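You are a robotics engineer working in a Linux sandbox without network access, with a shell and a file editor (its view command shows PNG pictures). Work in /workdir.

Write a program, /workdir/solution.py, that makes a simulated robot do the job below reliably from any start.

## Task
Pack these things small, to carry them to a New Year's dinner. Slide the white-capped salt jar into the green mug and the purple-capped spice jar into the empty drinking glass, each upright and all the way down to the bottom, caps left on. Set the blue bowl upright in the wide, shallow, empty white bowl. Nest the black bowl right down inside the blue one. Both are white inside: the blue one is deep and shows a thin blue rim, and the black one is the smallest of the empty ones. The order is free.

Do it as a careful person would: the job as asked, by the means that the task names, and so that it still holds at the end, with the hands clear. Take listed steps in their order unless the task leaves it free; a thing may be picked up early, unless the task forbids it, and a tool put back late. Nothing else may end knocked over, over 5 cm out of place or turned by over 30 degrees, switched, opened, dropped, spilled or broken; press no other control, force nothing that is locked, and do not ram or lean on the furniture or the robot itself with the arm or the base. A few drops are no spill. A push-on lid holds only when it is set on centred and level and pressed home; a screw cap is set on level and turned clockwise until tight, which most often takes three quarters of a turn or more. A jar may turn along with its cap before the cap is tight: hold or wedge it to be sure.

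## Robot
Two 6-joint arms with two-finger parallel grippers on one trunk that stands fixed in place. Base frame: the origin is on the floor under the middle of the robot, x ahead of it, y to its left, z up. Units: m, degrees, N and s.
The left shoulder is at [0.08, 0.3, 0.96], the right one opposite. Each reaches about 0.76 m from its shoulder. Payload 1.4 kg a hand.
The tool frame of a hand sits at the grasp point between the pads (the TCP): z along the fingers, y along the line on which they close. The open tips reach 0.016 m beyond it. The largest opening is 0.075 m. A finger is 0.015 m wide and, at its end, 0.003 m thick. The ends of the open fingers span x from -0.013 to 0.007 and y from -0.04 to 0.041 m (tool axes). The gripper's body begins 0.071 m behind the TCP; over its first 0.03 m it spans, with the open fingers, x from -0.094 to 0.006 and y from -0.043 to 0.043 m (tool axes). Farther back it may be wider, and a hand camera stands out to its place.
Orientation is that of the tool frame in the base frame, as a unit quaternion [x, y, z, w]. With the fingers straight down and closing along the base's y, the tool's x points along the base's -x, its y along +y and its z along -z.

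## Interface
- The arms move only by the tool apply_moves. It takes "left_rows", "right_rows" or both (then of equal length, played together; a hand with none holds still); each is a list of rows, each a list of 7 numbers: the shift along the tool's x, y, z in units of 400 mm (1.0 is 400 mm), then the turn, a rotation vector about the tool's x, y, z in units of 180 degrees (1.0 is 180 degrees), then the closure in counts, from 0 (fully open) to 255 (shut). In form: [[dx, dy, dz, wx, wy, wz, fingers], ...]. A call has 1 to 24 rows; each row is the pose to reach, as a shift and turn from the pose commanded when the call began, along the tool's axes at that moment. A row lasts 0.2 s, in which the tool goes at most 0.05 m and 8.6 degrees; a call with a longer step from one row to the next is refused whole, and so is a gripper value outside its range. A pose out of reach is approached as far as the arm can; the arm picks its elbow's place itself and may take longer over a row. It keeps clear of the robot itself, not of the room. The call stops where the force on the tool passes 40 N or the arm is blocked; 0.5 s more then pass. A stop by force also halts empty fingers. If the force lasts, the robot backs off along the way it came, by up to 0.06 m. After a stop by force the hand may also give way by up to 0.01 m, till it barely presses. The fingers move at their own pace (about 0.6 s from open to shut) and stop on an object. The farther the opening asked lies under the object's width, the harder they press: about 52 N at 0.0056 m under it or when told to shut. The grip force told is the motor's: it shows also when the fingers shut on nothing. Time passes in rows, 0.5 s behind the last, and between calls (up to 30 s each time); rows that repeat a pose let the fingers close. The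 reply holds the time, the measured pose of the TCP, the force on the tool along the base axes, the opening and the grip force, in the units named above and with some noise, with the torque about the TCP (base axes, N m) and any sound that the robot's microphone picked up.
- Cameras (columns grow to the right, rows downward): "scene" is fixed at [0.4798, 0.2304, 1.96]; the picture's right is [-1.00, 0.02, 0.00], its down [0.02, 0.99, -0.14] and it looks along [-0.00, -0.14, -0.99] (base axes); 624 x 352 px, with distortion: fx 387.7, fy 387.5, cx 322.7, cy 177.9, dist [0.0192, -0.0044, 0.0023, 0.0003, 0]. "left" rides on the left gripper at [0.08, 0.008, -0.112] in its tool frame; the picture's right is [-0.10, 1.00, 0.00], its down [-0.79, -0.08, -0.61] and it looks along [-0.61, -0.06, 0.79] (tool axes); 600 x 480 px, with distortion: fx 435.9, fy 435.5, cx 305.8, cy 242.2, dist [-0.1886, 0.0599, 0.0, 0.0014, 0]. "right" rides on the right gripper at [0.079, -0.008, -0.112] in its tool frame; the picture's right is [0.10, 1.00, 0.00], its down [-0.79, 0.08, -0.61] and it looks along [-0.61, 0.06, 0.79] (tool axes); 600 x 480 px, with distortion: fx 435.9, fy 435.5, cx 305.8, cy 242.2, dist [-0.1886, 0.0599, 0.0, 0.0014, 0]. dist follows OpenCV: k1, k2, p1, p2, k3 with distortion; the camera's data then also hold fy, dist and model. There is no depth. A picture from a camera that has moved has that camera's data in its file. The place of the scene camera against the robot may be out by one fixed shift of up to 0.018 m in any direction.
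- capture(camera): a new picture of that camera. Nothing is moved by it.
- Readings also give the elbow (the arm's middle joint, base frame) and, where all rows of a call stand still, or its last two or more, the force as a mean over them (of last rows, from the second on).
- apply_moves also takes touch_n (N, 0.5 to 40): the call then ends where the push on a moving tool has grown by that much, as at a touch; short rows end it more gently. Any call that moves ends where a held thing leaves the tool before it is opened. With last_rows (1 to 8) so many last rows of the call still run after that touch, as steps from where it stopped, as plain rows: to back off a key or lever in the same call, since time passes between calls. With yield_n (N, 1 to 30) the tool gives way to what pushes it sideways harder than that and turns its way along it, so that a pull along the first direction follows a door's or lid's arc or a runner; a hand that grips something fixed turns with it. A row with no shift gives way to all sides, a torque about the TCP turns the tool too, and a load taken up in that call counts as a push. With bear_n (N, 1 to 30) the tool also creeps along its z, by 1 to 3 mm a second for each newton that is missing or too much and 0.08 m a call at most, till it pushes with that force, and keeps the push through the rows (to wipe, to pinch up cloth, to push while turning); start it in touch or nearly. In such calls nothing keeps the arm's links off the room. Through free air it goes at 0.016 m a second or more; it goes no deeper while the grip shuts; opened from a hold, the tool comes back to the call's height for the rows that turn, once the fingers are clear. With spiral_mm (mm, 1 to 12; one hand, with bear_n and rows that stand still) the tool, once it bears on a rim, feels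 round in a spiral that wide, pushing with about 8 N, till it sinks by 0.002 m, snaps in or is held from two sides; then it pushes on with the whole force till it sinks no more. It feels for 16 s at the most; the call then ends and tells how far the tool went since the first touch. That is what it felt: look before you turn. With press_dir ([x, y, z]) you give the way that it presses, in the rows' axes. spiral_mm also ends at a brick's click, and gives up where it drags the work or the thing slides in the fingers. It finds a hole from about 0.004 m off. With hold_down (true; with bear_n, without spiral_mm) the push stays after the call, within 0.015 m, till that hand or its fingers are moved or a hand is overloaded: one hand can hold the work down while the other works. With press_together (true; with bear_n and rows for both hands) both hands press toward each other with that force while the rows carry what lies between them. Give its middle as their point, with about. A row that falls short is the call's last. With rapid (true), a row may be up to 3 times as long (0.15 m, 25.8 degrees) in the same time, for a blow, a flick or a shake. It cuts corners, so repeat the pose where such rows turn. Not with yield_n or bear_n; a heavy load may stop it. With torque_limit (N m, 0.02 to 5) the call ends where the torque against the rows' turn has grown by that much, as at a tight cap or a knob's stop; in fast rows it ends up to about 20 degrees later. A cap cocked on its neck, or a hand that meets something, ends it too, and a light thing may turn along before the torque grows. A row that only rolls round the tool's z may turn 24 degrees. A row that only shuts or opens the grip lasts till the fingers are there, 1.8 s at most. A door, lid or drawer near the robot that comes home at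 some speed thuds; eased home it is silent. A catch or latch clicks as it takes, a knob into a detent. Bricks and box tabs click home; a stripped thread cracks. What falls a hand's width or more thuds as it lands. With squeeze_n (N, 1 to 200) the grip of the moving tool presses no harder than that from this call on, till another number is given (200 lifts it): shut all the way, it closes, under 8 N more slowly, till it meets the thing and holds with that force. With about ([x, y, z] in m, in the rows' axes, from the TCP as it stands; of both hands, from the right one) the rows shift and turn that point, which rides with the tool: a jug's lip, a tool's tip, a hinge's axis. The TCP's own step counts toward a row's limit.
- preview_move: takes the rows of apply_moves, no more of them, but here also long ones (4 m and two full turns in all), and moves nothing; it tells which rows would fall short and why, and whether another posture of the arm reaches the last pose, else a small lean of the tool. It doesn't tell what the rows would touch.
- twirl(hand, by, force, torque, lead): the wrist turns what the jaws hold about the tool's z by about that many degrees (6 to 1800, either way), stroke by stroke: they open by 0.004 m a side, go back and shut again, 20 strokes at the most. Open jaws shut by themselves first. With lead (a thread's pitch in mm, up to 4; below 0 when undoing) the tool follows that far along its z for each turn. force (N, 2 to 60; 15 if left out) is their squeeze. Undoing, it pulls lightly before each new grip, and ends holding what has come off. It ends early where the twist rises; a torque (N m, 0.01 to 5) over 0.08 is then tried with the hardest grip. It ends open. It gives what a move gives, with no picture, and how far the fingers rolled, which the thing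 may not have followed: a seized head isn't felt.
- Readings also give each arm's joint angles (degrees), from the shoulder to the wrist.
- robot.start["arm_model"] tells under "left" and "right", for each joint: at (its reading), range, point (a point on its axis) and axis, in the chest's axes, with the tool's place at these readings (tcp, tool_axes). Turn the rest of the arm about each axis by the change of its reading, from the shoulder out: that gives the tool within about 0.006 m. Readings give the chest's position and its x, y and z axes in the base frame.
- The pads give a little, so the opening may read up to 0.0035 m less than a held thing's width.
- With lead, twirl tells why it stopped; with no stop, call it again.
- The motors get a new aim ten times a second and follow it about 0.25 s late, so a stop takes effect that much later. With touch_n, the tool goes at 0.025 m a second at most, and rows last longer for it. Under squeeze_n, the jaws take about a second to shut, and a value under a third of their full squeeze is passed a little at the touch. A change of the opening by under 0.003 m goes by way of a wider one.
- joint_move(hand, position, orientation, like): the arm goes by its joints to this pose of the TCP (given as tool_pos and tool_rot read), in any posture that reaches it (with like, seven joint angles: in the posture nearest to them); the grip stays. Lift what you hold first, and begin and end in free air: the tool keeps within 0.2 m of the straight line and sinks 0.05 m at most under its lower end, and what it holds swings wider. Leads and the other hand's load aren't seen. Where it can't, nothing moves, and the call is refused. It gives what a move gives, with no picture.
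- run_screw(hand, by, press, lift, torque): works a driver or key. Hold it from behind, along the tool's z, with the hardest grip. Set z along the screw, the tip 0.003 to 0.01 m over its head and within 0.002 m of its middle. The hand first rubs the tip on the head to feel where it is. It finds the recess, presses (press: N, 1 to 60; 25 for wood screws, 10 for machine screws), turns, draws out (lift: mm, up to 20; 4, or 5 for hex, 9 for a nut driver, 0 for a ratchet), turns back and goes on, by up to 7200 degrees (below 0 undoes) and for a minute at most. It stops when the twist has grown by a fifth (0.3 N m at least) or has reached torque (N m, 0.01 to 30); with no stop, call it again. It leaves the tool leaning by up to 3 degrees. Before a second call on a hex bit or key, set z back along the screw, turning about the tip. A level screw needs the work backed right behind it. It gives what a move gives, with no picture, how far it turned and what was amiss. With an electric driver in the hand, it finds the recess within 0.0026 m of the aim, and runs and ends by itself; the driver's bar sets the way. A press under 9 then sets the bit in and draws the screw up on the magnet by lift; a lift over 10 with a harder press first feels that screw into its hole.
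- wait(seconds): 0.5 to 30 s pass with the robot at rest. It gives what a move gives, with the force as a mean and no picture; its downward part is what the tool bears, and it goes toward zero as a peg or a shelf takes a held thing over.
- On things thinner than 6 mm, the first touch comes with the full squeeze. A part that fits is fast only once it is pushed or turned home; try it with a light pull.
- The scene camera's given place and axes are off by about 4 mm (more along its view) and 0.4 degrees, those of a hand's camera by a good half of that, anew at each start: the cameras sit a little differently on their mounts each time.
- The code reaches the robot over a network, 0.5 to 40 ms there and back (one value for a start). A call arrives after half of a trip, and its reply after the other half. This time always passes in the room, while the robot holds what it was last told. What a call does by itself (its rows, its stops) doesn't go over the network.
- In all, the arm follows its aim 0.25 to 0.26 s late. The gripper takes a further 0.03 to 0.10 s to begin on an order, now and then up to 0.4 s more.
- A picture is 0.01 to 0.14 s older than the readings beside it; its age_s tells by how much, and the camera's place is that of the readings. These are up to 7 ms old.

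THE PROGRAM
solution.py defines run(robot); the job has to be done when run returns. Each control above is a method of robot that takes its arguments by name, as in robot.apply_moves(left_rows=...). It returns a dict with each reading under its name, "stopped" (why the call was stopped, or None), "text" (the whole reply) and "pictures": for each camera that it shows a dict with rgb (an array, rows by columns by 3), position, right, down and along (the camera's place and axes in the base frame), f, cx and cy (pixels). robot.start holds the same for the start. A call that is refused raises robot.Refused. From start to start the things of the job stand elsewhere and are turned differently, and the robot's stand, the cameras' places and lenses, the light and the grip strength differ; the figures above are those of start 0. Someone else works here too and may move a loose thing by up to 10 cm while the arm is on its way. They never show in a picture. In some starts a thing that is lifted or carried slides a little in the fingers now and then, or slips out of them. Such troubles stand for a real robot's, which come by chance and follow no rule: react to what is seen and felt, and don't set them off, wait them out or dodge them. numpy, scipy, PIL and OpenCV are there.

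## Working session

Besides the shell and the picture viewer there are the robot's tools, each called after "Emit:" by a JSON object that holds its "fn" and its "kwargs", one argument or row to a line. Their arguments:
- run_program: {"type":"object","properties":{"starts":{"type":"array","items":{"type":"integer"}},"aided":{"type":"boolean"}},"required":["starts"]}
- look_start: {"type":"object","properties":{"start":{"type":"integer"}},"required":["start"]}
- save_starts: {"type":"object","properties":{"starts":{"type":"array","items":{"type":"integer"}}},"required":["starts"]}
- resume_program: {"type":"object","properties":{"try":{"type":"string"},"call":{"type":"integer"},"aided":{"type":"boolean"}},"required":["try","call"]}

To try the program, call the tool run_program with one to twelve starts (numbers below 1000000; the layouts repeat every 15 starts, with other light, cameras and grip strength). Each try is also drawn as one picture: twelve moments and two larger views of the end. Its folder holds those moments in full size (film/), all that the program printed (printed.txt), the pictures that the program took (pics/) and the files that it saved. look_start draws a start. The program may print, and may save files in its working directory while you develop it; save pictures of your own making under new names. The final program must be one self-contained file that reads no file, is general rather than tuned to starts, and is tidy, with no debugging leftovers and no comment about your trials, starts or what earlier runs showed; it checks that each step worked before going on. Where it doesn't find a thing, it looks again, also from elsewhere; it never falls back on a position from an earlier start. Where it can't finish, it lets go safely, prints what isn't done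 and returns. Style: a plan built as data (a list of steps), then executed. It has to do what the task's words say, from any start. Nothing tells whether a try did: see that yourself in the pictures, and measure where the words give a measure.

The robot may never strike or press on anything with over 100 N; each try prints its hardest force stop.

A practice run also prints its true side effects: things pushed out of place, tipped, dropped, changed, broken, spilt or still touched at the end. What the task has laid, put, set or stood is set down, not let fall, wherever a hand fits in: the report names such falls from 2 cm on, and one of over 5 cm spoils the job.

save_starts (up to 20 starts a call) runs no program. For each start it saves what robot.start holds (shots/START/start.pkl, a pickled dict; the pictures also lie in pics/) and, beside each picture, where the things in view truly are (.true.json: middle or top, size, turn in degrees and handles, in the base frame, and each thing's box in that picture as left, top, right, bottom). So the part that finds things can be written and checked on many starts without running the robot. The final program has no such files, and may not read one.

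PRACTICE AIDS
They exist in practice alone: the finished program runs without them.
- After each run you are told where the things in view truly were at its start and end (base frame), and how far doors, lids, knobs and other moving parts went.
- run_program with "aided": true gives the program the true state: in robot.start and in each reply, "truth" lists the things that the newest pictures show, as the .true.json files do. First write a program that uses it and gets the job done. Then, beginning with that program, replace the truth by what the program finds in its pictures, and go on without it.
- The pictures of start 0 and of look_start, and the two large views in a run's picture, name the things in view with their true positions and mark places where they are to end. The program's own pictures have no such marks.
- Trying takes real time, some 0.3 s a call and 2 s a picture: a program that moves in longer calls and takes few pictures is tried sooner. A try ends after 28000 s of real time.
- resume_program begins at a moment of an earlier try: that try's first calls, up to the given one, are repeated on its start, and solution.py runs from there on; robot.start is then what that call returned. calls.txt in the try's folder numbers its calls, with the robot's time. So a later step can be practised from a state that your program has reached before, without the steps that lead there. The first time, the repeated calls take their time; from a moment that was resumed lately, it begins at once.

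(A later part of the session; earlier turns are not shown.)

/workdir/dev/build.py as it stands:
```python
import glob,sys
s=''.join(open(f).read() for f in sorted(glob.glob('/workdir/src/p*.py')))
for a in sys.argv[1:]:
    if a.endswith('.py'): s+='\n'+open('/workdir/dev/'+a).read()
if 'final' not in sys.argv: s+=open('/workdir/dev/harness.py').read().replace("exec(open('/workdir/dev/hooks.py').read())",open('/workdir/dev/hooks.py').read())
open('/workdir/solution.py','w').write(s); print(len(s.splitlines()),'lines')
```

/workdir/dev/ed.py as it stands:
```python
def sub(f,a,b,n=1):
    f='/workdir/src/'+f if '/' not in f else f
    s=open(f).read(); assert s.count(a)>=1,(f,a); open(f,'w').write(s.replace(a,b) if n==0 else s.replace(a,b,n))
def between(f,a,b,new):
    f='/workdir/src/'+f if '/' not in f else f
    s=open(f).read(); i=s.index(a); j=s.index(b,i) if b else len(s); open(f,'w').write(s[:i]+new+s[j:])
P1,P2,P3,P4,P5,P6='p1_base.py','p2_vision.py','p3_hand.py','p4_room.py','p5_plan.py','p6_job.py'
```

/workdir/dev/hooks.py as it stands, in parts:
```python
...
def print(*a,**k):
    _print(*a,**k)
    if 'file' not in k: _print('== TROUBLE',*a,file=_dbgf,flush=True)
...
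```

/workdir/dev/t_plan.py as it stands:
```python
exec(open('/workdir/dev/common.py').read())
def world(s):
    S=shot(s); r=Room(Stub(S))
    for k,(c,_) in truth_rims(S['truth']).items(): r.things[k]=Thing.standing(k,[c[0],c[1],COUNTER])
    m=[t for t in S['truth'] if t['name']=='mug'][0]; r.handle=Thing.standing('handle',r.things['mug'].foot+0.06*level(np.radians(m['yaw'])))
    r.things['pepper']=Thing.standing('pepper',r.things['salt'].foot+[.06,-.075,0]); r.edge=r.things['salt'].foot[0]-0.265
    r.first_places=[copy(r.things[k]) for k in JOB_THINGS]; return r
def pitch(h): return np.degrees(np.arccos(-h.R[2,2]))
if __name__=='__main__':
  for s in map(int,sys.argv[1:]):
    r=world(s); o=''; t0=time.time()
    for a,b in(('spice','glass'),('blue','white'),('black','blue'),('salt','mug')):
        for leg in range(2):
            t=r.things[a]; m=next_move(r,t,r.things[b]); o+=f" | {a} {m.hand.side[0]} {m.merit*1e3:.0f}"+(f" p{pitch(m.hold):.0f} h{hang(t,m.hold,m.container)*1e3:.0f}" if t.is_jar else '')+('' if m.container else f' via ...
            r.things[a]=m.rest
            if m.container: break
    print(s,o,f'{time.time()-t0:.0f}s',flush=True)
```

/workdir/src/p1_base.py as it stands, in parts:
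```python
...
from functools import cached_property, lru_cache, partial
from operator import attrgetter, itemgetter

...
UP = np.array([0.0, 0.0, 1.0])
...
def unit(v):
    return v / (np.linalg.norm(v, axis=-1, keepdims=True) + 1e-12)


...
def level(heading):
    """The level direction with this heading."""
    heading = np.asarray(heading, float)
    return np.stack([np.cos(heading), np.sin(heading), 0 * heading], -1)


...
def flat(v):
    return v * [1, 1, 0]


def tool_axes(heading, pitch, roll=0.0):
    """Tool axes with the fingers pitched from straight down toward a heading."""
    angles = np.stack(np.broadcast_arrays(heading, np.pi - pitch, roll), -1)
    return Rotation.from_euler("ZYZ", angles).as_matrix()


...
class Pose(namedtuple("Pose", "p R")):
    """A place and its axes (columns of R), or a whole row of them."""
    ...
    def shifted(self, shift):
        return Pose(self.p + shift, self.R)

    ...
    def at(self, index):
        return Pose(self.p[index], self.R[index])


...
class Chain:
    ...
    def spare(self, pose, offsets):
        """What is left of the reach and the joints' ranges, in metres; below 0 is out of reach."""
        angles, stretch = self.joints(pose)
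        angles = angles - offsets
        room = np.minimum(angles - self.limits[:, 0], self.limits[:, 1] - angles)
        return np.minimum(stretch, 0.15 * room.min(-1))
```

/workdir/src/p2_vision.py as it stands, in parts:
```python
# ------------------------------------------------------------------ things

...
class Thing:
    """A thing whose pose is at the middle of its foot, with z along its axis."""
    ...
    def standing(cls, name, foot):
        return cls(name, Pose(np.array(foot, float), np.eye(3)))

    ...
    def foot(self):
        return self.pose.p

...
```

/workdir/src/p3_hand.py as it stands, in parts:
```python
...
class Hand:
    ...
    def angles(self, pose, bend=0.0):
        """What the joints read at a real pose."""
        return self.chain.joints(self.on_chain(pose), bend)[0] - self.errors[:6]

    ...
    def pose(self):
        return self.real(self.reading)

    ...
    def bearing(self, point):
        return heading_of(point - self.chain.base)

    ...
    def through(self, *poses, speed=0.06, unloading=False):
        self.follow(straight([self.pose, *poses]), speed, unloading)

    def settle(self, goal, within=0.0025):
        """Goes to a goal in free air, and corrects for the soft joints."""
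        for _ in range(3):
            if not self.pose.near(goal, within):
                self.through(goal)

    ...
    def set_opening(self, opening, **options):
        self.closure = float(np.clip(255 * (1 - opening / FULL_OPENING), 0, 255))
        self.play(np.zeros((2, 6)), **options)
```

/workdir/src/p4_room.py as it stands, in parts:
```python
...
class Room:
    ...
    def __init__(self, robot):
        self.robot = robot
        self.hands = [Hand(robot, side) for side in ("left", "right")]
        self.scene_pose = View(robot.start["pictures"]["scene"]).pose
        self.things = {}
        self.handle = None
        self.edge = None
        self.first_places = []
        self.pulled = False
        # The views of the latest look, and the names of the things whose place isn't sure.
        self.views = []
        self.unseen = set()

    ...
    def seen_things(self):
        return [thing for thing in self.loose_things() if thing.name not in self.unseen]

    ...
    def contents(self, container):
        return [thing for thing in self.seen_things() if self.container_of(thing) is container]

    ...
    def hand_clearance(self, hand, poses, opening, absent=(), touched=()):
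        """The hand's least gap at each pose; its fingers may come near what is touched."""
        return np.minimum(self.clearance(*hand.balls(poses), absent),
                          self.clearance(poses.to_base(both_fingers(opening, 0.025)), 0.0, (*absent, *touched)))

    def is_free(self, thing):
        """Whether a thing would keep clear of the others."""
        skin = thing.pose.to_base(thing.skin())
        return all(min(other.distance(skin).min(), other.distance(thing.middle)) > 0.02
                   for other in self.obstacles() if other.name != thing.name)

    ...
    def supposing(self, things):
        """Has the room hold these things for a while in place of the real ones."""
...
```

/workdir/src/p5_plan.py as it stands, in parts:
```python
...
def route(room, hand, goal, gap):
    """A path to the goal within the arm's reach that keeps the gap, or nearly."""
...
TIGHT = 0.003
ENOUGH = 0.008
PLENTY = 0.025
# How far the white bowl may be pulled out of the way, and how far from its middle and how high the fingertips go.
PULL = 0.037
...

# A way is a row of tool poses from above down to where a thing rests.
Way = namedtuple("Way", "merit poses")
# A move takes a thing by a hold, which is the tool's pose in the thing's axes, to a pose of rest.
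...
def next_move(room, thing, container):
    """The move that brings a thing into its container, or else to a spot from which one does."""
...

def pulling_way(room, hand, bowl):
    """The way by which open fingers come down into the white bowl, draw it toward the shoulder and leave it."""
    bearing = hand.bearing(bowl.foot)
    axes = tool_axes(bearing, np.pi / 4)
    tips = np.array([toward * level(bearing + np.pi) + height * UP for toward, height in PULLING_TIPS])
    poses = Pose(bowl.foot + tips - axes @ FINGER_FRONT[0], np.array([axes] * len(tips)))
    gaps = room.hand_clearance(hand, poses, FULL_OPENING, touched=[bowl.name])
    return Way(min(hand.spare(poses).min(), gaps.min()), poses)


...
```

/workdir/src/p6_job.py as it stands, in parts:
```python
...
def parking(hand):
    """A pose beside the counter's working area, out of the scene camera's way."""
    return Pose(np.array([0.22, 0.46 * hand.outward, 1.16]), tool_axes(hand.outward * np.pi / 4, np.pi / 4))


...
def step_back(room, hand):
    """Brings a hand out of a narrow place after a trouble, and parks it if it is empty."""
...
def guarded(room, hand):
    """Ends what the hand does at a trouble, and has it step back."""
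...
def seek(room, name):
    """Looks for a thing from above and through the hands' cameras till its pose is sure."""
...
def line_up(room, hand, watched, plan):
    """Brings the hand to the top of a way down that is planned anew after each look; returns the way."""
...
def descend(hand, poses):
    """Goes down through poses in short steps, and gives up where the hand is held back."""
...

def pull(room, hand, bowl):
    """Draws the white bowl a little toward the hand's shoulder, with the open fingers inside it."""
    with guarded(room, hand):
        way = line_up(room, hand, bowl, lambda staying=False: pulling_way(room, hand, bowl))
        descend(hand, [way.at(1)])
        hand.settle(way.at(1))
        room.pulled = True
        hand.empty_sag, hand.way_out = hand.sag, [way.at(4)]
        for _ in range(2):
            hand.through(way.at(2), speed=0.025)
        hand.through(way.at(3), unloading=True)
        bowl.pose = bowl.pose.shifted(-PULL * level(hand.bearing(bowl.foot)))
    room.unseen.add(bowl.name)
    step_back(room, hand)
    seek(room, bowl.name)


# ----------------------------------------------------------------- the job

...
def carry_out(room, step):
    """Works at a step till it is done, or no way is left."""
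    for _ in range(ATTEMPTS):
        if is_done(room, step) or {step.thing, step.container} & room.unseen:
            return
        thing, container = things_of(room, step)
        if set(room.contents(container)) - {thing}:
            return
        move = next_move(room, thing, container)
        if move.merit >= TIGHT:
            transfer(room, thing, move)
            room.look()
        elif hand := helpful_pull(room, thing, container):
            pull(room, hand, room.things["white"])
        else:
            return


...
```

```bash
cd /workdir && python3 - <<'E'
exec(open('dev/ed.py').read())
between(P5,'# How far the white bowl may be pulled','\n# A way is','''# The pitch and the opening with which the fingers come to the white bowl's brim.
BRIM_PITCH = np.radians(78)
BRIM_OPENING = 0.03
''')
between(P5,'def pulling_way',None,'''def pulling_way(room, hand, bowl, axes):
    """The way by which fingers with these axes come to the white bowl's brim, draw it back and leave it."""
    inward, before, above = unit(flat(axes[:, 2])), -0.045 * axes[:, 2], 0.07 * UP
    brim = bowl.top - (bowl.radius - 0.008) * inward - 0.002 * UP
    drawn = brim - room.leeway * inward
    places = [brim + before + above, brim + before, brim, drawn, drawn + before, drawn + before + above]
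    poses = Pose(np.array(places), np.array([axes] * len(places)))
    gaps = room.hand_clearance(hand, poses, BRIM_OPENING, touched=[bowl.name])
    return Way(min(hand.spare(poses).min(), gaps.min()), poses)


def helpful_pull(room, thing, container):
    """The hand and the tool axes that give a thing a way by pulling the empty white bowl aside, or None."""
    bowl = room.things.get("white")
    if room.leeway < ENOUGH or bowl not in room.seen_things() or room.contents(bowl):
        return None
    options = []
    for heading in np.radians([0, 15, -15, 30, -30]):
        grips = [(hand, tool_axes(heading, BRIM_PITCH, hand.outward * np.pi / 2)) for hand in room.hands]
        merits = [pulling_way(room, hand, bowl, axes).merit for hand, axes in grips]
        moved = Thing.standing(bowl.name, bowl.foot - room.leeway * level(heading))
        if max(merits) > ENOUGH and room.is_free(moved) and moved.foot[0] > room.edge + 0.075:
            with room.supposing([moved]):
                gain = next_move(room, thing, container).merit
            options.append((gain + 0.02 * max(merits), grips[np.argmax(merits)]) if gain >= TIGHT else (0, None))
    return max(options, key=itemgetter(0), default=(0, None))[1]
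''')
between(P6,'def pull(','# ------------------------------------------------------------'[:20]+'---------------------------------------------- the job'[:0]+'',"XX") if False else None
s=open('src/'+P6).read(); i=s.index('def pull('); j=s.index('# ---',i)
s=s[:i]+'''def pull(room, hand, axes):
    """Takes the white bowl by its brim, with these tool axes, and draws it a little along the counter."""
    bowl = room.things["white"]
    before = bowl.foot
    with guarded(room, hand):
        way = line_up(room, hand, bowl, lambda staying=False: pulling_way(room, hand, bowl, axes))
        before = bowl.foot
        hand.set_opening(BRIM_OPENING)
        descend(hand, [way.at(1)])
        hand.settle(way.at(1))
        hand.way_out = [way.at(4), way.at(5)]
        hand.settle(way.at(2))
        hand.empty_sag = hand.sag
        hand.set_opening(0.0, squeeze_n=30)
        hand.through(way.at(3), speed=0.025)
        hand.settle(way.at(3), 0.004)
        hand.through(hand.pose, speed=0.025, unloading=True)
        hand.set_opening(BRIM_OPENING)
        bowl.pose = bowl.pose.shifted(flat(hand.pose.p - way.p[2]))
    room.unseen.add(bowl.name)
    step_back(room, hand)
    seek(room, bowl.name)
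    room.leeway -= np.linalg.norm(bowl.foot - before)


'''+s[j:]
s=s.replace('''        elif hand := helpful_pull(room, thing, container):
            pull(room, hand, room.things["white"])''','''        elif grip := helpful_pull(room, thing, container):
            pull(room, *grip)''')
open('src/'+P6,'w').write(s)
sub(P4,'''        self.pulled = False
''','''        # How much farther the white bowl may be pulled out of the way.
        self.leeway = 0.038
''')
E
cat > dev/t_pull2.py <<'E'
exec(open('/workdir/dev/t_plan.py').read().split("if __name__")[0])
r=world(14); bowl=r.things['white']
for hand in r.hands: hand.reading=parking(hand)
t=time.time(); hand,axes=helpful_pull(r,r.things['spice'],r.things['glass']); print(hand.side,axes,time.time()-t)
w=pulling_way(r,hand,bowl,axes); print(w.merit,np.degrees(hand.angles(w.poses)))
p=route(r,hand,w.poses.at(0),.02); print(p.p[::6])
hand.reading=w.poses.at(5); hand.opening=.045; p=route(r,hand,parking(hand),.035); print(p.p[::6])
E
python3 dev/t_pull2.py
```

```text
left [[ 0.    0.21  0.98]
 [ 1.    0.   -0.  ]
 [-0.    0.98 -0.21]] 1.3629002571105957
0.022653644694147657 [[-58.28  17.36  99.35  -4.69  56.31  71.41]
 [-58.28  26.13 105.75 -19.86  56.31  71.41]
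 [-53.14  31.9   99.82 -22.21  51.5   74.5 ]
 [-57.54  28.14 105.49 -22.02  55.62  71.9 ]
 [-63.24  22.69 110.02 -17.44  60.85  67.59]
 [-63.24  13.63 103.26  -1.62  60.85  67.59]]
[[0.22 0.46 1.16]
 [0.25 0.47 1.16]
 [0.29 0.47 1.15]
 [0.33 0.47 1.14]
 [0.37 0.45 1.13]
 [0.41 0.42 1.13]
 [0.45 0.39 1.12]
 [0.47 0.35 1.11]
 [0.49 0.3  1.1 ]
 [0.5  0.25 1.09]
 [0.5  0.19 1.08]
 [0.49 0.14 1.07]
 [0.48 0.08 1.05]
 [0.45 0.03 1.04]]
[[0.39 0.01 1.04]
 [0.42 0.04 1.05]
 [0.45 0.09 1.06]
 [0.47 0.14 1.07]
 [0.48 0.19 1.08]
 [0.48 0.25 1.09]
 [0.47 0.3  1.1 ]
 [0.46 0.34 1.11]
 [0.43 0.38 1.11]
 [0.4  0.42 1.12]
 [0.36 0.44 1.13]
 [0.33 0.46 1.14]
 [0.29 0.47 1.15]
 [0.25 0.47 1.15]
 [0.22 0.46 1.16]]
```

```bash
cd /workdir && python3 - <<'E'
exec(open('dev/ed.py').read())
between(P5,'    options = []\n    for heading in np.radians([0, 15',None,'''    options = []
    for hand, share in product(room.hands, (1.0, 0.5)):
        heading = share * hand.bearing(bowl.foot)
        axes = tool_axes(heading, BRIM_PITCH, hand.outward * np.pi / 2)
        ease = pulling_way(room, hand, bowl, axes).merit
        moved = Thing.standing(bowl.name, bowl.foot - room.leeway * level(heading))
        if ease > ENOUGH and room.is_free(moved) and moved.foot[0] > room.edge + 0.075:
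            with room.supposing([moved]):
                options.append((next_move(room, thing, container).merit + 0.03 * ease, (hand, axes)))
    merit, grip = max(options, key=itemgetter(0), default=(0, None))
    return grip if merit > TIGHT + 0.001 else None
''')
sub(P1,'from operator','from itertools import product\nfrom operator')
sub(P6,'''    before = bowl.foot
    with guarded(room, hand):
        way = line_up(room, hand, bowl, lambda staying=False: pulling_way(room, hand, bowl, axes))
        before = bowl.foot
''','''    before = bowl.foot
    with guarded(room, hand):
        way = line_up(room, hand, bowl, lambda staying=False: pulling_way(room, hand, bowl, axes))
''')
E
python3 dev/t_pull2.py | head -11; python3 dev/build.py
```

```text
left [[ 0.25  0.2   0.95]
 [ 0.97 -0.05 -0.25]
 [-0.    0.98 -0.21]] 1.0776541233062744
0.021311692497851184 [[-51.     4.53 117.4  -17.13  35.51  81.28]
 [-51.    16.16 124.04 -35.4   35.51  81.28]
 [-46.87  23.94 115.52 -35.35  31.51  82.51]
 [-50.38  18.88 123.4  -37.59  34.91  81.47]
 [-55.36  10.86 131.   -36.18  39.72  79.83]
 [-55.36  -1.92 123.73 -16.13  39.72  79.83]]
[[0.22 0.46 1.16]
 [0.25 0.47 1.15]
2086 lines
```

```bash
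cd /workdir && python3 - <<'E'
exec(open('dev/ed.py').read())
s=open('src/'+P6).read(); i=s.index('def pull('); j=s.index('# ---',i)
s=s[:i]+'''def draw_by_brim(hand, way):
    """Comes down a pulling way, pinches the white bowl's brim, draws it along and lets it go."""
    hand.set_opening(BRIM_OPENING)
    descend(hand, [way.at(1)])
    hand.settle(way.at(1))
    hand.way_out = [way.at(4), way.at(5)]
    hand.settle(way.at(2))
    hand.empty_sag = hand.sag
    hand.set_opening(0.0, squeeze_n=30)
    hand.through(way.at(3), speed=0.025)
    hand.settle(way.at(3), 0.004)
    hand.through(hand.pose, speed=0.025, unloading=True)
    hand.set_opening(BRIM_OPENING)


def pull(room, hand, axes):
    """Pulls the white bowl a little along the counter, with these tool axes, and sees how far it has come."""
    bowl = room.things["white"]
    with guarded(room, hand):
        way = line_up(room, hand, bowl, lambda staying=False: pulling_way(room, hand, bowl, axes))
        before = bowl.foot
        with guarded(room, hand):
            draw_by_brim(hand, way)
            bowl.pose = bowl.pose.shifted(way.p[3] - way.p[2])
        room.unseen.add(bowl.name)
        step_back(room, hand)
        seek(room, bowl.name)
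        room.leeway -= np.linalg.norm(bowl.foot - before)


'''+s[j:]
open('src/'+P6,'w').write(s)
E
python3 dev/build.py
```

```text
2092 lines
```

Emit:
{"fn": "run_program", "kwargs": {
  "starts": [112,113,114,115,116,117,118,119,134,149]
}}

```text
start 112: the program ran to its end; ended at 339 s after 250 calls; force stops 0; side effects: none; picture: runs/022_start112/film.png
truly, at the start (base frame, m): coarse salt jar middle [0.615, -0.09, 0.954], turned -90.0 degrees; mug middle [0.687, 0.036, 0.961], turned 136.0 degrees; garlic powder jar middle [0.657, 0.209, 0.957], turned -126.0 degrees; tumbler middle [0.6, 0.41, 0.96], turned -90.0 degrees; noodle bowl middle [0.458, -0.129, 0.956], turned -173.0 degrees; pasta bowl middle [0.48, 0.16, 0.936], turned -90.0 degrees; cereal bowl middle [0.449, 0.463, 0.948], turned 174.0 degrees; oven mode dial middle [0.317, -0.53, 0.812], turned to 0.0 degrees (shut 0.0, open 270.0); teaspoon middle [0.495, -0.541, 0.921], turned -90.0 degrees; rice glass middle [0.49, -0.65, 0.96], turned -90.0 degrees; top drawer middle [0.578, -0.149, 0.784], slid to 0.0 (shut 0.0, open 0.475); rear left burner knob middle [0.669, -0.393, 0.925], turned to 0.0 degrees (shut 0.0, open 150.0); pan cupboard door middle [0.379, 0.341, 0.513], turned to 0.0 degrees (shut 0.0, open 108.0); front left burner knob middle [0.669, -0.493, 0.925], turned to 0.0 degrees (shut 0.0, open 150.0); garlic powder cap middle [0.657, 0.209, 0.995], turned -126.0 degrees; second drawer middle [0.578, -0.149, 0.639], slid to 0.0 (shut 0.0, open 0.475)
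truly, at the end (base frame, m): mug middle [0.687, 0.037, 0.961], turned 135.0 degrees; garlic powder jar middle [0.599, 0.41, 0.969], turned -61.0 degrees; tumbler middle [0.6, 0.41, 0.96], turned -90.0 degrees; noodle bowl middle [0.479, 0.163, 0.963], turned -143.0 degrees; pasta bowl middle [0.48, 0.16, 0.936], turned -90.0 degrees; cereal bowl middle [0.479, 0.161, 0.973], turned 131.0 degrees; oven mode dial middle [0.317, -0.53, 0.812], turned to 0.0 degrees (shut 0.0, open 270.0); teaspoon middle [0.495, -0.541, 0.921], turned -90.0 degrees; rice glass middle [0.49, -0.65, 0.96], turned -90.0 degrees; garlic powder cap middle [0.599, 0.41, 1.007], turned -61.0 degrees
truly, parts that move: oven mode dial turns from 0 (shut) to 270 (open) degrees: 0 at the start, 0 to 0 on the way, 0 at the end; top drawer slides from 0 (shut) to 475 (open) mm: 0 at the start, 0 to 0 on the way, 0 at the end; rear left burner knob turns from 0 (shut) to 150 (open) degrees: 0 at the start, 0 to 0 on the way, 0 at the end; pan cupboard door turns from 0 (shut) to 108 (open) degrees: 0 at the start, 0 to 0 on the way, 0 at the end; front left burner knob turns from 0 (shut) to 150 (open) degrees: 0 at the start, 0 to 0 on the way, 0 at the end; second drawer slides from 0 (shut) to 475 (open) mm: 0 at the start, 0 to 0 on the way, 0 at the end; pepper mill crank turns from 0 (shut) to 360 (open) degrees: 0 at the start, 0 to 0 on the way, 0 at the end; kitchen scale tare button slides from 0 (shut) to 2 (open) mm: -0 at the start, -0 to -0 on the way, -0 at the end

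start 113: the program ran to its end; ended at 532 s after 376 calls; force stops 0; side effects: none; picture: runs/022_start113/film.png
truly, at the start (base frame, m): coarse salt jar middle [0.665, -0.19, 0.954], turned -90.0 degrees; mug middle [0.747, 0.005, 0.961], turned -85.0 degrees; garlic powder jar middle [0.694, 0.152, 0.957], turned 136.0 degrees; tumbler middle [0.653, 0.353, 0.96], turned -9.0 degrees; noodle bowl middle [0.472, -0.196, 0.956], turned -2.0 degrees; pasta bowl middle [0.519, 0.042, 0.936], turned 93.0 degrees; cereal bowl middle [0.496, 0.359, 0.948], turned 96.0 degrees; top drawer middle [0.628, -0.249, 0.784], slid to 0.0 (shut 0.0, open 0.475); oven mode dial middle [0.367, -0.63, 0.812], turned to 0.0 degrees (shut 0.0, open 270.0); coarse salt cap middle [0.665, -0.19, 0.989], turned -90.0 degrees; pan cupboard door middle [0.429, 0.241, 0.513], turned to 0.0 degrees (shut 0.0, open 108.0); second drawer middle [0.628, -0.249, 0.639], slid to 0.0 (shut 0.0, open 0.475); black pepper jar middle [0.725, -0.265, 0.957], turned -70.0 degrees; garlic powder cap middle [0.694, 0.152, 0.995], turned 136.0 degrees; black pepper cap middle [0.725, -0.265, 0.995], turned -70.0 degrees; teaspoon middle [0.545, -0.641, 0.921], turned -90.0 degrees
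truly, at the end (base frame, m): coarse salt jar middle [0.749, 0.021, 0.961], turned -95.0 degrees; mug middle [0.746, 0.006, 0.961], turned -85.0 degrees; garlic powder jar middle [0.656, 0.355, 0.969], turned -153.0 degrees; tumbler middle [0.653, 0.353, 0.96], turned -9.0 degrees; noodle bowl middle [0.52, 0.041, 0.963], turned 18.0 degrees; pasta bowl middle [0.519, 0.042, 0.936], turned 93.0 degrees; cereal bowl middle [0.521, 0.04, 0.972], turned 77.0 degrees; oven mode dial middle [0.367, -0.63, 0.812], turned to 0.0 degrees (shut 0.0, open 270.0)
truly, parts that move: top drawer slides from 0 (shut) to 475 (open) mm: 0 at the start, 0 to 0 on the way, 0 at the end; oven mode dial turns from 0 (shut) to 270 (open) degrees: 0 at the start, 0 to 0 on the way, 0 at the end; pan cupboard door turns from 0 (shut) to 108 (open) degrees: 0 at the start, 0 to 0 on the way, 0 at the end; second drawer slides from 0 (shut) to 475 (open) mm: 0 at the start, 0 to 0 on the way, 0 at the end; pepper mill crank turns from 0 (shut) to 360 (open) degrees: 0 at the start, 0 to 0 on the way, 0 at the end; rear left burner knob turns from 0 (shut) to 150 (open) degrees: 0 at the start, 0 to 0 on the way, 0 at the end; kitchen scale tare button slides from 0 (shut) to 2 (open) mm: -0 at the start, -0 to -0 on the way, -0 at the end; front left burner knob turns from 0 (shut) to 150 (open) degrees: 0 at the start, 0 to 0 on the way, 0 at the end
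left arm: the black bowl has slipped out
right arm: the salt jar has slipped out

start 114: the program ran to its end; ended at 338 s after 245 calls; force stops 0; side effects: none; picture: runs/022_start114/film.png
truly, at the start (base frame, m): coarse salt jar middle [0.665, -0.29, 0.954], turned -90.0 degrees; mug middle [0.731, -0.075, 0.961], turned 101.0 degrees; garlic powder jar middle [0.682, 0.127, 0.957], turned -19.0 degrees; tumbler middle [0.65, 0.284, 0.96], turned -8.0 degrees; noodle bowl middle [0.52, -0.319, 0.956], turned -179.0 degrees; pasta bowl middle [0.53, -0.04, 0.936], turned -90.0 degrees; cereal bowl middle [0.465, 0.219, 0.948], turned 10.0 degrees; top drawer middle [0.628, -0.349, 0.784], slid to 0.0 (shut 0.0, open 0.475); coarse salt cap middle [0.665, -0.29, 0.989], turned -90.0 degrees; second drawer middle [0.628, -0.349, 0.639], slid to 0.0 (shut 0.0, open 0.475); pan cupboard door middle [0.429, 0.141, 0.513], turned to 0.0 degrees (shut 0.0, open 108.0); black pepper jar middle [0.725, -0.365, 0.957], turned -70.0 degrees; garlic powder cap middle [0.682, 0.127, 0.995], turned -19.0 degrees; black pepper cap middle [0.725, -0.365, 0.995], turned -70.0 degrees; oven mode dial middle [0.367, -0.73, 0.812], turned to 0.0 degrees (shut 0.0, open 270.0)
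truly, at the end (base frame, m): mug middle [0.731, -0.075, 0.961], turned 100.0 degrees; garlic powder jar middle [0.651, 0.289, 0.969], turned 2.0 degrees; tumbler middle [0.65, 0.284, 0.96], turned -9.0 degrees; noodle bowl middle [0.53, -0.039, 0.963], turned -133.0 degrees; pasta bowl middle [0.53, -0.04, 0.936], turned -90.0 degrees; cereal bowl middle [0.531, -0.04, 0.972], turned -36.0 degrees
truly, parts that move: top drawer slides from 0 (shut) to 475 (open) mm: 0 at the start, 0 to 0 on the way, 0 at the end; second drawer slides from 0 (shut) to 475 (open) mm: 0 at the start, 0 to 0 on the way, 0 at the end; pan cupboard door turns from 0 (shut) to 108 (open) degrees: 0 at the start, 0 to 0 on the way, 0 at the end; oven mode dial turns from 0 (shut) to 270 (open) degrees: 0 at the start, 0 to 0 on the way, 0 at the end; rear left burner knob turns from 0 (shut) to 150 (open) degrees: 0 at the start, 0 to 0 on the way, 0 at the end; pepper mill crank turns from 0 (shut) to 360 (open) degrees: 0 at the start, 0 to 0 on the way, 0 at the end; kitchen scale tare button slides from 0 (shut) to 2 (open) mm: -0 at the start, -0 to -0 on the way, -0 at the end; front left burner knob turns from 0 (shut) to 150 (open) degrees: 0 at the start, 0 to 0 on the way, 0 at the end

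start 115: the program ran to its end; ended at 346 s after 253 calls; force stops 0; side effects: none; picture: runs/022_start115/film.png
truly, at the start (base frame, m): coarse salt jar middle [0.665, -0.29, 0.954], turned -90.0 degrees; mug middle [0.733, -0.082, 0.961], turned -140.0 degrees; garlic powder jar middle [0.682, 0.142, 0.957], turned 171.0 degrees; tumbler middle [0.631, 0.275, 0.96], turned -4.0 degrees; noodle bowl middle [0.501, -0.382, 0.956], turned -83.0 degrees; pasta bowl middle [0.502, -0.07, 0.936], turned -82.0 degrees; cereal bowl middle [0.48, 0.21, 0.948], turned 109.0 degrees; top drawer middle [0.628, -0.349, 0.784], slid to 0.0 (shut 0.0, open 0.475); coarse salt cap middle [0.665, -0.29, 0.989], turned -90.0 degrees; second drawer middle [0.628, -0.349, 0.639], slid to 0.0 (shut 0.0, open 0.475); garlic powder cap middle [0.682, 0.142, 0.995], turned 171.0 degrees; pan cupboard door middle [0.429, 0.141, 0.513], turned to 0.0 degrees (shut 0.0, open 108.0); black pepper jar middle [0.725, -0.365, 0.957], turned -70.0 degrees; black pepper cap middle [0.725, -0.365, 0.995], turned -70.0 degrees
truly, at the end (base frame, m): coarse salt jar middle [0.749, -0.063, 0.961], turned -56.0 degrees; mug middle [0.732, -0.08, 0.961], turned -141.0 degrees; garlic powder jar middle [0.63, 0.275, 0.969], turned 130.0 degrees; tumbler middle [0.631, 0.275, 0.96], turned -3.0 degrees; noodle bowl middle [0.5, -0.073, 0.963], turned -45.0 degrees; pasta bowl middle [0.502, -0.07, 0.936], turned -82.0 degrees; cereal bowl middle [0.5, -0.073, 0.973], turned 63.0 degrees
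truly, parts that move: top drawer slides from 0 (shut) to 475 (open) mm: 0 at the start, 0 to 0 on the way, 0 at the end; second drawer slides from 0 (shut) to 475 (open) mm: 0 at the start, 0 to 0 on the way, 0 at the end; pan cupboard door turns from 0 (shut) to 108 (open) degrees: 0 at the start, 0 to 0 on the way, 0 at the end; rear left burner knob turns from 0 (shut) to 150 (open) degrees: 0 at the start, 0 to 0 on the way, 0 at the end; pepper mill crank turns from 0 (shut) to 360 (open) degrees: 0 at the start, 0 to 0 on the way, 0 at the end; kitchen scale tare button slides from 0 (shut) to 2 (open) mm: -0 at the start, -0 to -0 on the way, -0 at the end; oven mode dial turns from 0 (shut) to 270 (open) degrees: 0 at the start, 0 to 0 on the way, 0 at the end

start 116: the program ran to its end; ended at 371 s after 274 calls; force stops 0; side effects: none; picture: runs/022_start116/film.png
truly, at the start (base frame, m): coarse salt jar middle [0.665, -0.09, 0.954], turned -90.0 degrees; mug middle [0.749, 0.073, 0.961], turned -11.0 degrees; garlic powder jar middle [0.708, 0.196, 0.957], turned 11.0 degrees; tumbler middle [0.642, 0.41, 0.96], turned -70.0 degrees; noodle bowl middle [0.523, -0.084, 0.956], turned -95.0 degrees; pasta bowl middle [0.488, 0.196, 0.936], turned 87.0 degrees; cereal bowl middle [0.479, 0.479, 0.948], turned -67.0 degrees; oven mode dial middle [0.367, -0.53, 0.812], turned to 0.0 degrees (shut 0.0, open 270.0); teaspoon middle [0.545, -0.541, 0.921], turned -90.0 degrees; top drawer middle [0.628, -0.149, 0.784], slid to 0.0 (shut 0.0, open 0.475); pan cupboard door middle [0.429, 0.341, 0.513], turned to 0.0 degrees (shut 0.0, open 108.0); rear left burner knob middle [0.719, -0.393, 0.925], turned to 0.0 degrees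 (shut 0.0, open 150.0); rice glass middle [0.54, -0.65, 0.96], turned -90.0 degrees; coarse salt cap middle [0.665, -0.09, 0.989], turned -90.0 degrees; second drawer middle [0.628, -0.149, 0.639], slid to 0.0 (shut 0.0, open 0.475); black pepper jar middle [0.725, -0.165, 0.957], turned -70.0 degrees
truly, at the end (base frame, m): coarse salt jar middle [0.735, 0.076, 0.961], turned -54.0 degrees; mug middle [0.749, 0.074, 0.961], turned -12.0 degrees; garlic powder jar middle [0.644, 0.402, 0.969], turned 77.0 degrees; tumbler middle [0.642, 0.409, 0.96], turned -69.0 degrees; noodle bowl middle [0.487, 0.194, 0.963], turned -70.0 degrees; pasta bowl middle [0.488, 0.196, 0.936], turned 87.0 degrees; cereal bowl middle [0.491, 0.192, 0.973], turned -82.0 degrees; oven mode dial middle [0.367, -0.53, 0.812], turned to 0.0 degrees (shut 0.0, open 270.0); teaspoon middle [0.545, -0.541, 0.921], turned -90.0 degrees; rice glass middle [0.54, -0.65, 0.96], turned -90.0 degrees; garlic powder cap middle [0.644, 0.402, 1.007], turned 77.0 degrees
truly, parts that move: oven mode dial turns from 0 (shut) to 270 (open) degrees: 0 at the start, 0 to 0 on the way, 0 at the end; top drawer slides from 0 (shut) to 475 (open) mm: 0 at the start, 0 to 0 on the way, 0 at the end; pan cupboard door turns from 0 (shut) to 108 (open) degrees: 0 at the start, 0 to 0 on the way, 0 at the end; rear left burner knob turns from 0 (shut) to 150 (open) degrees: 0 at the start, 0 to 0 on the way, 0 at the end; second drawer slides from 0 (shut) to 475 (open) mm: 0 at the start, 0 to 0 on the way, 0 at the end; pepper mill crank turns from 0 (shut) to 360 (open) degrees: 0 at the start, 0 to 0 on the way, 0 at the end; kitchen scale tare button slides from 0 (shut) to 2 (open) mm: -0 at the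 start, -0 to -0 on the way, -0 at the end
the black bowl isn't at its place

start 117: the program ran to its end; ended at 434 s after 310 calls; force stops 0; side effects: none; picture: runs/022_start117/film.png
truly, at the start (base frame, m): coarse salt jar middle [0.665, -0.29, 0.954], turned -90.0 degrees; mug middle [0.734, -0.062, 0.961], turned -144.0 degrees; garlic powder jar middle [0.688, 0.072, 0.957], turned 67.0 degrees; tumbler middle [0.632, 0.199, 0.96], turned 101.0 degrees; noodle bowl middle [0.499, -0.318, 0.956], turned 12.0 degrees; pasta bowl middle [0.505, -0.065, 0.936], turned 8.0 degrees; cereal bowl middle [0.478, 0.209, 0.948], turned -88.0 degrees; top drawer middle [0.628, -0.349, 0.784], slid to 0.0 (shut 0.0, open 0.475); coarse salt cap middle [0.665, -0.29, 0.989], turned -90.0 degrees; second drawer middle [0.628, -0.349, 0.639], slid to 0.0 (shut 0.0, open 0.475); pan cupboard door middle [0.429, 0.141, 0.513], turned to 0.0 degrees (shut 0.0, open 108.0); black pepper jar middle [0.725, -0.365, 0.957], turned -70.0 degrees; black pepper cap middle [0.725, -0.365, 0.995], turned -70.0 degrees
truly, at the end (base frame, m): coarse salt jar middle [0.757, -0.049, 0.961], turned -48.0 degrees; mug middle [0.737, -0.062, 0.961], turned -143.0 degrees; garlic powder jar middle [0.631, 0.197, 0.969], turned 25.0 degrees; tumbler middle [0.632, 0.199, 0.96], turned 102.0 degrees; noodle bowl middle [0.504, -0.064, 0.963], turned 45.0 degrees; pasta bowl middle [0.505, -0.065, 0.936], turned 8.0 degrees; cereal bowl middle [0.505, -0.065, 0.973], turned -140.0 degrees
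truly, parts that move: top drawer slides from 0 (shut) to 475 (open) mm: 0 at the start, 0 to 0 on the way, 0 at the end; second drawer slides from 0 (shut) to 475 (open) mm: 0 at the start, 0 to 0 on the way, 0 at the end; pan cupboard door turns from 0 (shut) to 108 (open) degrees: 0 at the start, 0 to 0 on the way, 0 at the end; pepper mill crank turns from 0 (shut) to 360 (open) degrees: 0 at the start, 0 to 0 on the way, 0 at the end; kitchen scale tare button slides from 0 (shut) to 2 (open) mm: -0 at the start, -0 to -0 on the way, -0 at the end; oven mode dial turns from 0 (shut) to 270 (open) degrees: 0 at the start, 0 to 0 on the way, 0 at the end; rear left burner knob turns from 0 (shut) to 150 (open) degrees: 0 at the start, 0 to 0 on the way, 0 at the end; front left burner knob turns from 0 (shut) to 150 (open) degrees: 0 at the start, 0 to 0 on the way, 0 at the end

start 118: the program ran to its end; ended at 344 s after 254 calls; force stops 0; side effects: none; picture: runs/022_start118/film.png
truly, at the start (base frame, m): coarse salt jar middle [0.665, -0.19, 0.954], turned -90.0 degrees; mug middle [0.746, -0.08, 0.961], turned 79.0 degrees; garlic powder jar middle [0.704, 0.123, 0.957], turned 81.0 degrees; tumbler middle [0.647, 0.286, 0.96], turned 163.0 degrees; noodle bowl middle [0.487, -0.228, 0.956], turned 82.0 degrees; pasta bowl middle [0.53, 0.06, 0.936], turned -90.0 degrees; cereal bowl middle [0.491, 0.342, 0.948], turned 105.0 degrees; top drawer middle [0.628, -0.249, 0.784], slid to 0.0 (shut 0.0, open 0.475); oven mode dial middle [0.367, -0.63, 0.812], turned to 0.0 degrees (shut 0.0, open 270.0); coarse salt cap middle [0.665, -0.19, 0.989], turned -90.0 degrees; pan cupboard door middle [0.429, 0.241, 0.513],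 turned to 0.0 degrees (shut 0.0, open 108.0); second drawer middle [0.628, -0.249, 0.639], slid to 0.0 (shut 0.0, open 0.475); black pepper jar middle [0.725, -0.265, 0.957], turned -70.0 degrees; black pepper cap middle [0.725, -0.265, 0.995], turned -70.0 degrees; teaspoon middle [0.545, -0.641, 0.921], turned -90.0 degrees
truly, at the end (base frame, m): coarse salt jar middle [0.755, -0.094, 0.961], turned -91.0 degrees; mug middle [0.755, -0.078, 0.961], turned 70.0 degrees; garlic powder jar middle [0.647, 0.287, 0.969], turned 148.0 degrees; tumbler middle [0.646, 0.286, 0.96], turned 162.0 degrees; noodle bowl middle [0.533, 0.056, 0.963], turned 111.0 degrees; pasta bowl middle [0.53, 0.06, 0.936], turned -90.0 degrees; cereal bowl middle [0.535, 0.055, 0.972], turned 70.0 degrees; oven mode dial middle [0.367, -0.63, 0.812], turned to 0.0 degrees (shut 0.0, open 270.0)
truly, parts that move: top drawer slides from 0 (shut) to 475 (open) mm: 0 at the start, 0 to 0 on the way, 0 at the end; oven mode dial turns from 0 (shut) to 270 (open) degrees: 0 at the start, 0 to 0 on the way, 0 at the end; pan cupboard door turns from 0 (shut) to 108 (open) degrees: 0 at the start, 0 to 0 on the way, 0 at the end; second drawer slides from 0 (shut) to 475 (open) mm: 0 at the start, 0 to 0 on the way, 0 at the end; rear left burner knob turns from 0 (shut) to 150 (open) degrees: 0 at the start, 0 to 0 on the way, 0 at the end; pepper mill crank turns from 0 (shut) to 360 (open) degrees: 0 at the start, 0 to 0 on the way, 0 at the end; kitchen scale tare button slides from 0 (shut) to 2 (open) mm: -0 at the start, -0 to -0 on the way, -0 at the end; front left burner knob turns from 0 (shut) to 150 (open) degrees: 0 at the start, 0 to 0 on the way, 0 at the end

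start 119: the program ran to its end; ended at 473 s after 326 calls; force stops 0; side effects: none; picture: runs/022_start119/film.png
truly, at the start (base frame, m): coarse salt jar middle [0.715, -0.24, 0.954], turned -90.0 degrees; mug middle [0.779, -0.088, 0.961], turned 159.0 degrees; garlic powder jar middle [0.758, 0.042, 0.957], turned 146.0 degrees; tumbler middle [0.685, 0.19, 0.96], turned -153.0 degrees; noodle bowl middle [0.541, -0.241, 0.956], turned 76.0 degrees; pasta bowl middle [0.58, 0.01, 0.936], turned -90.0 degrees; cereal bowl middle [0.536, 0.362, 0.948], turned -73.0 degrees; top drawer middle [0.678, -0.299, 0.784], slid to 0.0 (shut 0.0, open 0.475); oven mode dial middle [0.417, -0.68, 0.812], turned to 0.0 degrees (shut 0.0, open 270.0); pan cupboard door middle [0.479, 0.191, 0.513], turned to 0.0 degrees (shut 0.0, open 108.0); coarse salt cap middle [0.715, -0.24, 0.989], turned -90.0 degrees; second drawer middle [0.678, -0.299, 0.639], slid to 0.0 (shut 0.0, open 0.475)
truly, at the end (base frame, m): coarse salt jar middle [0.8, -0.092, 0.961], turned -42.0 degrees; mug middle [0.78, -0.088, 0.961], turned 158.0 degrees; garlic powder jar middle [0.686, 0.194, 0.969], turned 170.0 degrees; tumbler middle [0.684, 0.191, 0.96], turned -156.0 degrees; noodle bowl middle [0.547, 0.017, 0.963], turned 111.0 degrees; pasta bowl middle [0.545, 0.018, 0.936], turned -90.0 degrees; cereal bowl middle [0.549, 0.017, 0.973], turned -97.0 degrees
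truly, parts that move: top drawer slides from 0 (shut) to 475 (open) mm: 0 at the start, 0 to 0 on the way, 0 at the end; oven mode dial turns from 0 (shut) to 270 (open) degrees: 0 at the start, 0 to 0 on the way, 0 at the end; pan cupboard door turns from 0 (shut) to 108 (open) degrees: 0 at the start, 0 to 0 on the way, 0 at the end; second drawer slides from 0 (shut) to 475 (open) mm: 0 at the start, 0 to 0 on the way, 0 at the end; pepper mill crank turns from 0 (shut) to 360 (open) degrees: 0 at the start, 0 to 0 on the way, 0 at the end; rear left burner knob turns from 0 (shut) to 150 (open) degrees: 0 at the start, 0 to 0 on the way, 0 at the end; kitchen scale tare button slides from 0 (shut) to 2 (open) mm: -0 at the start, -0 to -0 on the way, -0 at the end; front left burner knob turns from 0 (shut) to 150 (open) degrees: 0 at the start, 0 to 0 on the way, 0 at the end

start 134: the program ran to its end; ended at 496 s after 340 calls; force stops 0; side effects: none; picture: runs/022_start134/film.png
truly, at the start (base frame, m): coarse salt jar middle [0.715, -0.24, 0.954], turned -90.0 degrees; mug middle [0.779, -0.088, 0.961], turned 159.0 degrees; garlic powder jar middle [0.758, 0.042, 0.957], turned 146.0 degrees; tumbler middle [0.685, 0.19, 0.96], turned -153.0 degrees; noodle bowl middle [0.541, -0.241, 0.956], turned 76.0 degrees; pasta bowl middle [0.58, 0.01, 0.936], turned -90.0 degrees; cereal bowl middle [0.536, 0.362, 0.948], turned -73.0 degrees; top drawer middle [0.678, -0.299, 0.784], slid to 0.0 (shut 0.0, open 0.475); pan cupboard door middle [0.479, 0.191, 0.513], turned to 0.0 degrees (shut 0.0, open 108.0); coarse salt cap middle [0.715, -0.24, 0.989], turned -90.0 degrees; second drawer middle [0.678, -0.299, 0.639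], slid to 0.0 (shut 0.0, open 0.475)
truly, at the end (base frame, m): coarse salt jar middle [0.802, -0.093, 0.961], turned -79.0 degrees; mug middle [0.781, -0.088, 0.961], turned 159.0 degrees; garlic powder jar middle [0.695, 0.19, 0.969], turned 171.0 degrees; tumbler middle [0.686, 0.19, 0.96], turned -154.0 degrees; noodle bowl middle [0.544, 0.021, 0.963], turned 101.0 degrees; pasta bowl middle [0.547, 0.02, 0.936], turned -90.0 degrees; cereal bowl middle [0.546, 0.022, 0.972], turned -97.0 degrees
truly, parts that move: top drawer slides from 0 (shut) to 475 (open) mm: 0 at the start, 0 to 0 on the way, 0 at the end; pan cupboard door turns from 0 (shut) to 108 (open) degrees: 0 at the start, 0 to 0 on the way, 0 at the end; second drawer slides from 0 (shut) to 475 (open) mm: 0 at the start, 0 to 0 on the way, 0 at the end; pepper mill crank turns from 0 (shut) to 360 (open) degrees: 0 at the start, 0 to 0 on the way, 0 at the end; rear left burner knob turns from 0 (shut) to 150 (open) degrees: 0 at the start, 0 to 0 on the way, 0 at the end; kitchen scale tare button slides from 0 (shut) to 2 (open) mm: -0 at the start, -0 to -0 on the way, -0 at the end; oven mode dial turns from 0 (shut) to 270 (open) degrees: 0 at the start, 0 to 0 on the way, 0 at the end; front left burner knob turns from 0 (shut) to 150 (open) degrees: 0 at the start, 0 to 0 on the way, 0 at the end

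start 149: the program ran to its end; ended at 554 s after 382 calls; force stops 0; side effects: none; picture: runs/022_start149/film.png
truly, at the start (base frame, m): coarse salt jar middle [0.715, -0.24, 0.954], turned -90.0 degrees; mug middle [0.779, -0.088, 0.961], turned 159.0 degrees; garlic powder jar middle [0.758, 0.042, 0.957], turned 146.0 degrees; tumbler middle [0.685, 0.19, 0.96], turned -153.0 degrees; noodle bowl middle [0.541, -0.241, 0.956], turned 76.0 degrees; pasta bowl middle [0.58, 0.01, 0.936], turned -90.0 degrees; cereal bowl middle [0.536, 0.362, 0.948], turned -73.0 degrees; top drawer middle [0.678, -0.299, 0.784], slid to 0.0 (shut 0.0, open 0.475); oven mode dial middle [0.417, -0.68, 0.812], turned to 0.0 degrees (shut 0.0, open 270.0); pan cupboard door middle [0.479, 0.191, 0.513], turned to 0.0 degrees (shut 0.0, open 108.0); coarse salt cap middle [0.715, -0.24, 0.989], turned -90.0 degrees; second drawer middle [0.678, -0.299, 0.639], slid to 0.0 (shut 0.0, open 0.475)
truly, at the end (base frame, m): coarse salt jar middle [0.802, -0.093, 0.961], turned -81.0 degrees; mug middle [0.78, -0.088, 0.961], turned 159.0 degrees; garlic powder jar middle [0.681, 0.195, 0.969], turned 161.0 degrees; tumbler middle [0.685, 0.191, 0.96], turned -154.0 degrees; noodle bowl middle [0.546, -0.008, 0.963], turned 100.0 degrees; pasta bowl middle [0.549, -0.009, 0.936], turned -90.0 degrees; cereal bowl middle [0.547, -0.008, 0.973], turned -110.0 degrees
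truly, parts that move: top drawer slides from 0 (shut) to 475 (open) mm: 0 at the start, 0 to 0 on the way, 0 at the end; oven mode dial turns from 0 (shut) to 270 (open) degrees: 0 at the start, 0 to 0 on the way, 0 at the end; pan cupboard door turns from 0 (shut) to 108 (open) degrees: 0 at the start, 0 to 0 on the way, 0 at the end; second drawer slides from 0 (shut) to 475 (open) mm: 0 at the start, 0 to 0 on the way, 0 at the end; pepper mill crank turns from 0 (shut) to 360 (open) degrees: 0 at the start, 0 to 0 on the way, 0 at the end; rear left burner knob turns from 0 (shut) to 150 (open) degrees: 0 at the start, 0 to 0 on the way, 0 at the end; kitchen scale tare button slides from 0 (shut) to 2 (open) mm: -0 at the start, -0 to -0 on the way, -0 at the end; front left burner knob turns from 0 (shut) to 150 (open) degrees: 0 at the start, 0 to 0 on the way, 0 at the end
left arm: the spice jar has slipped out
the left hand has no room
```

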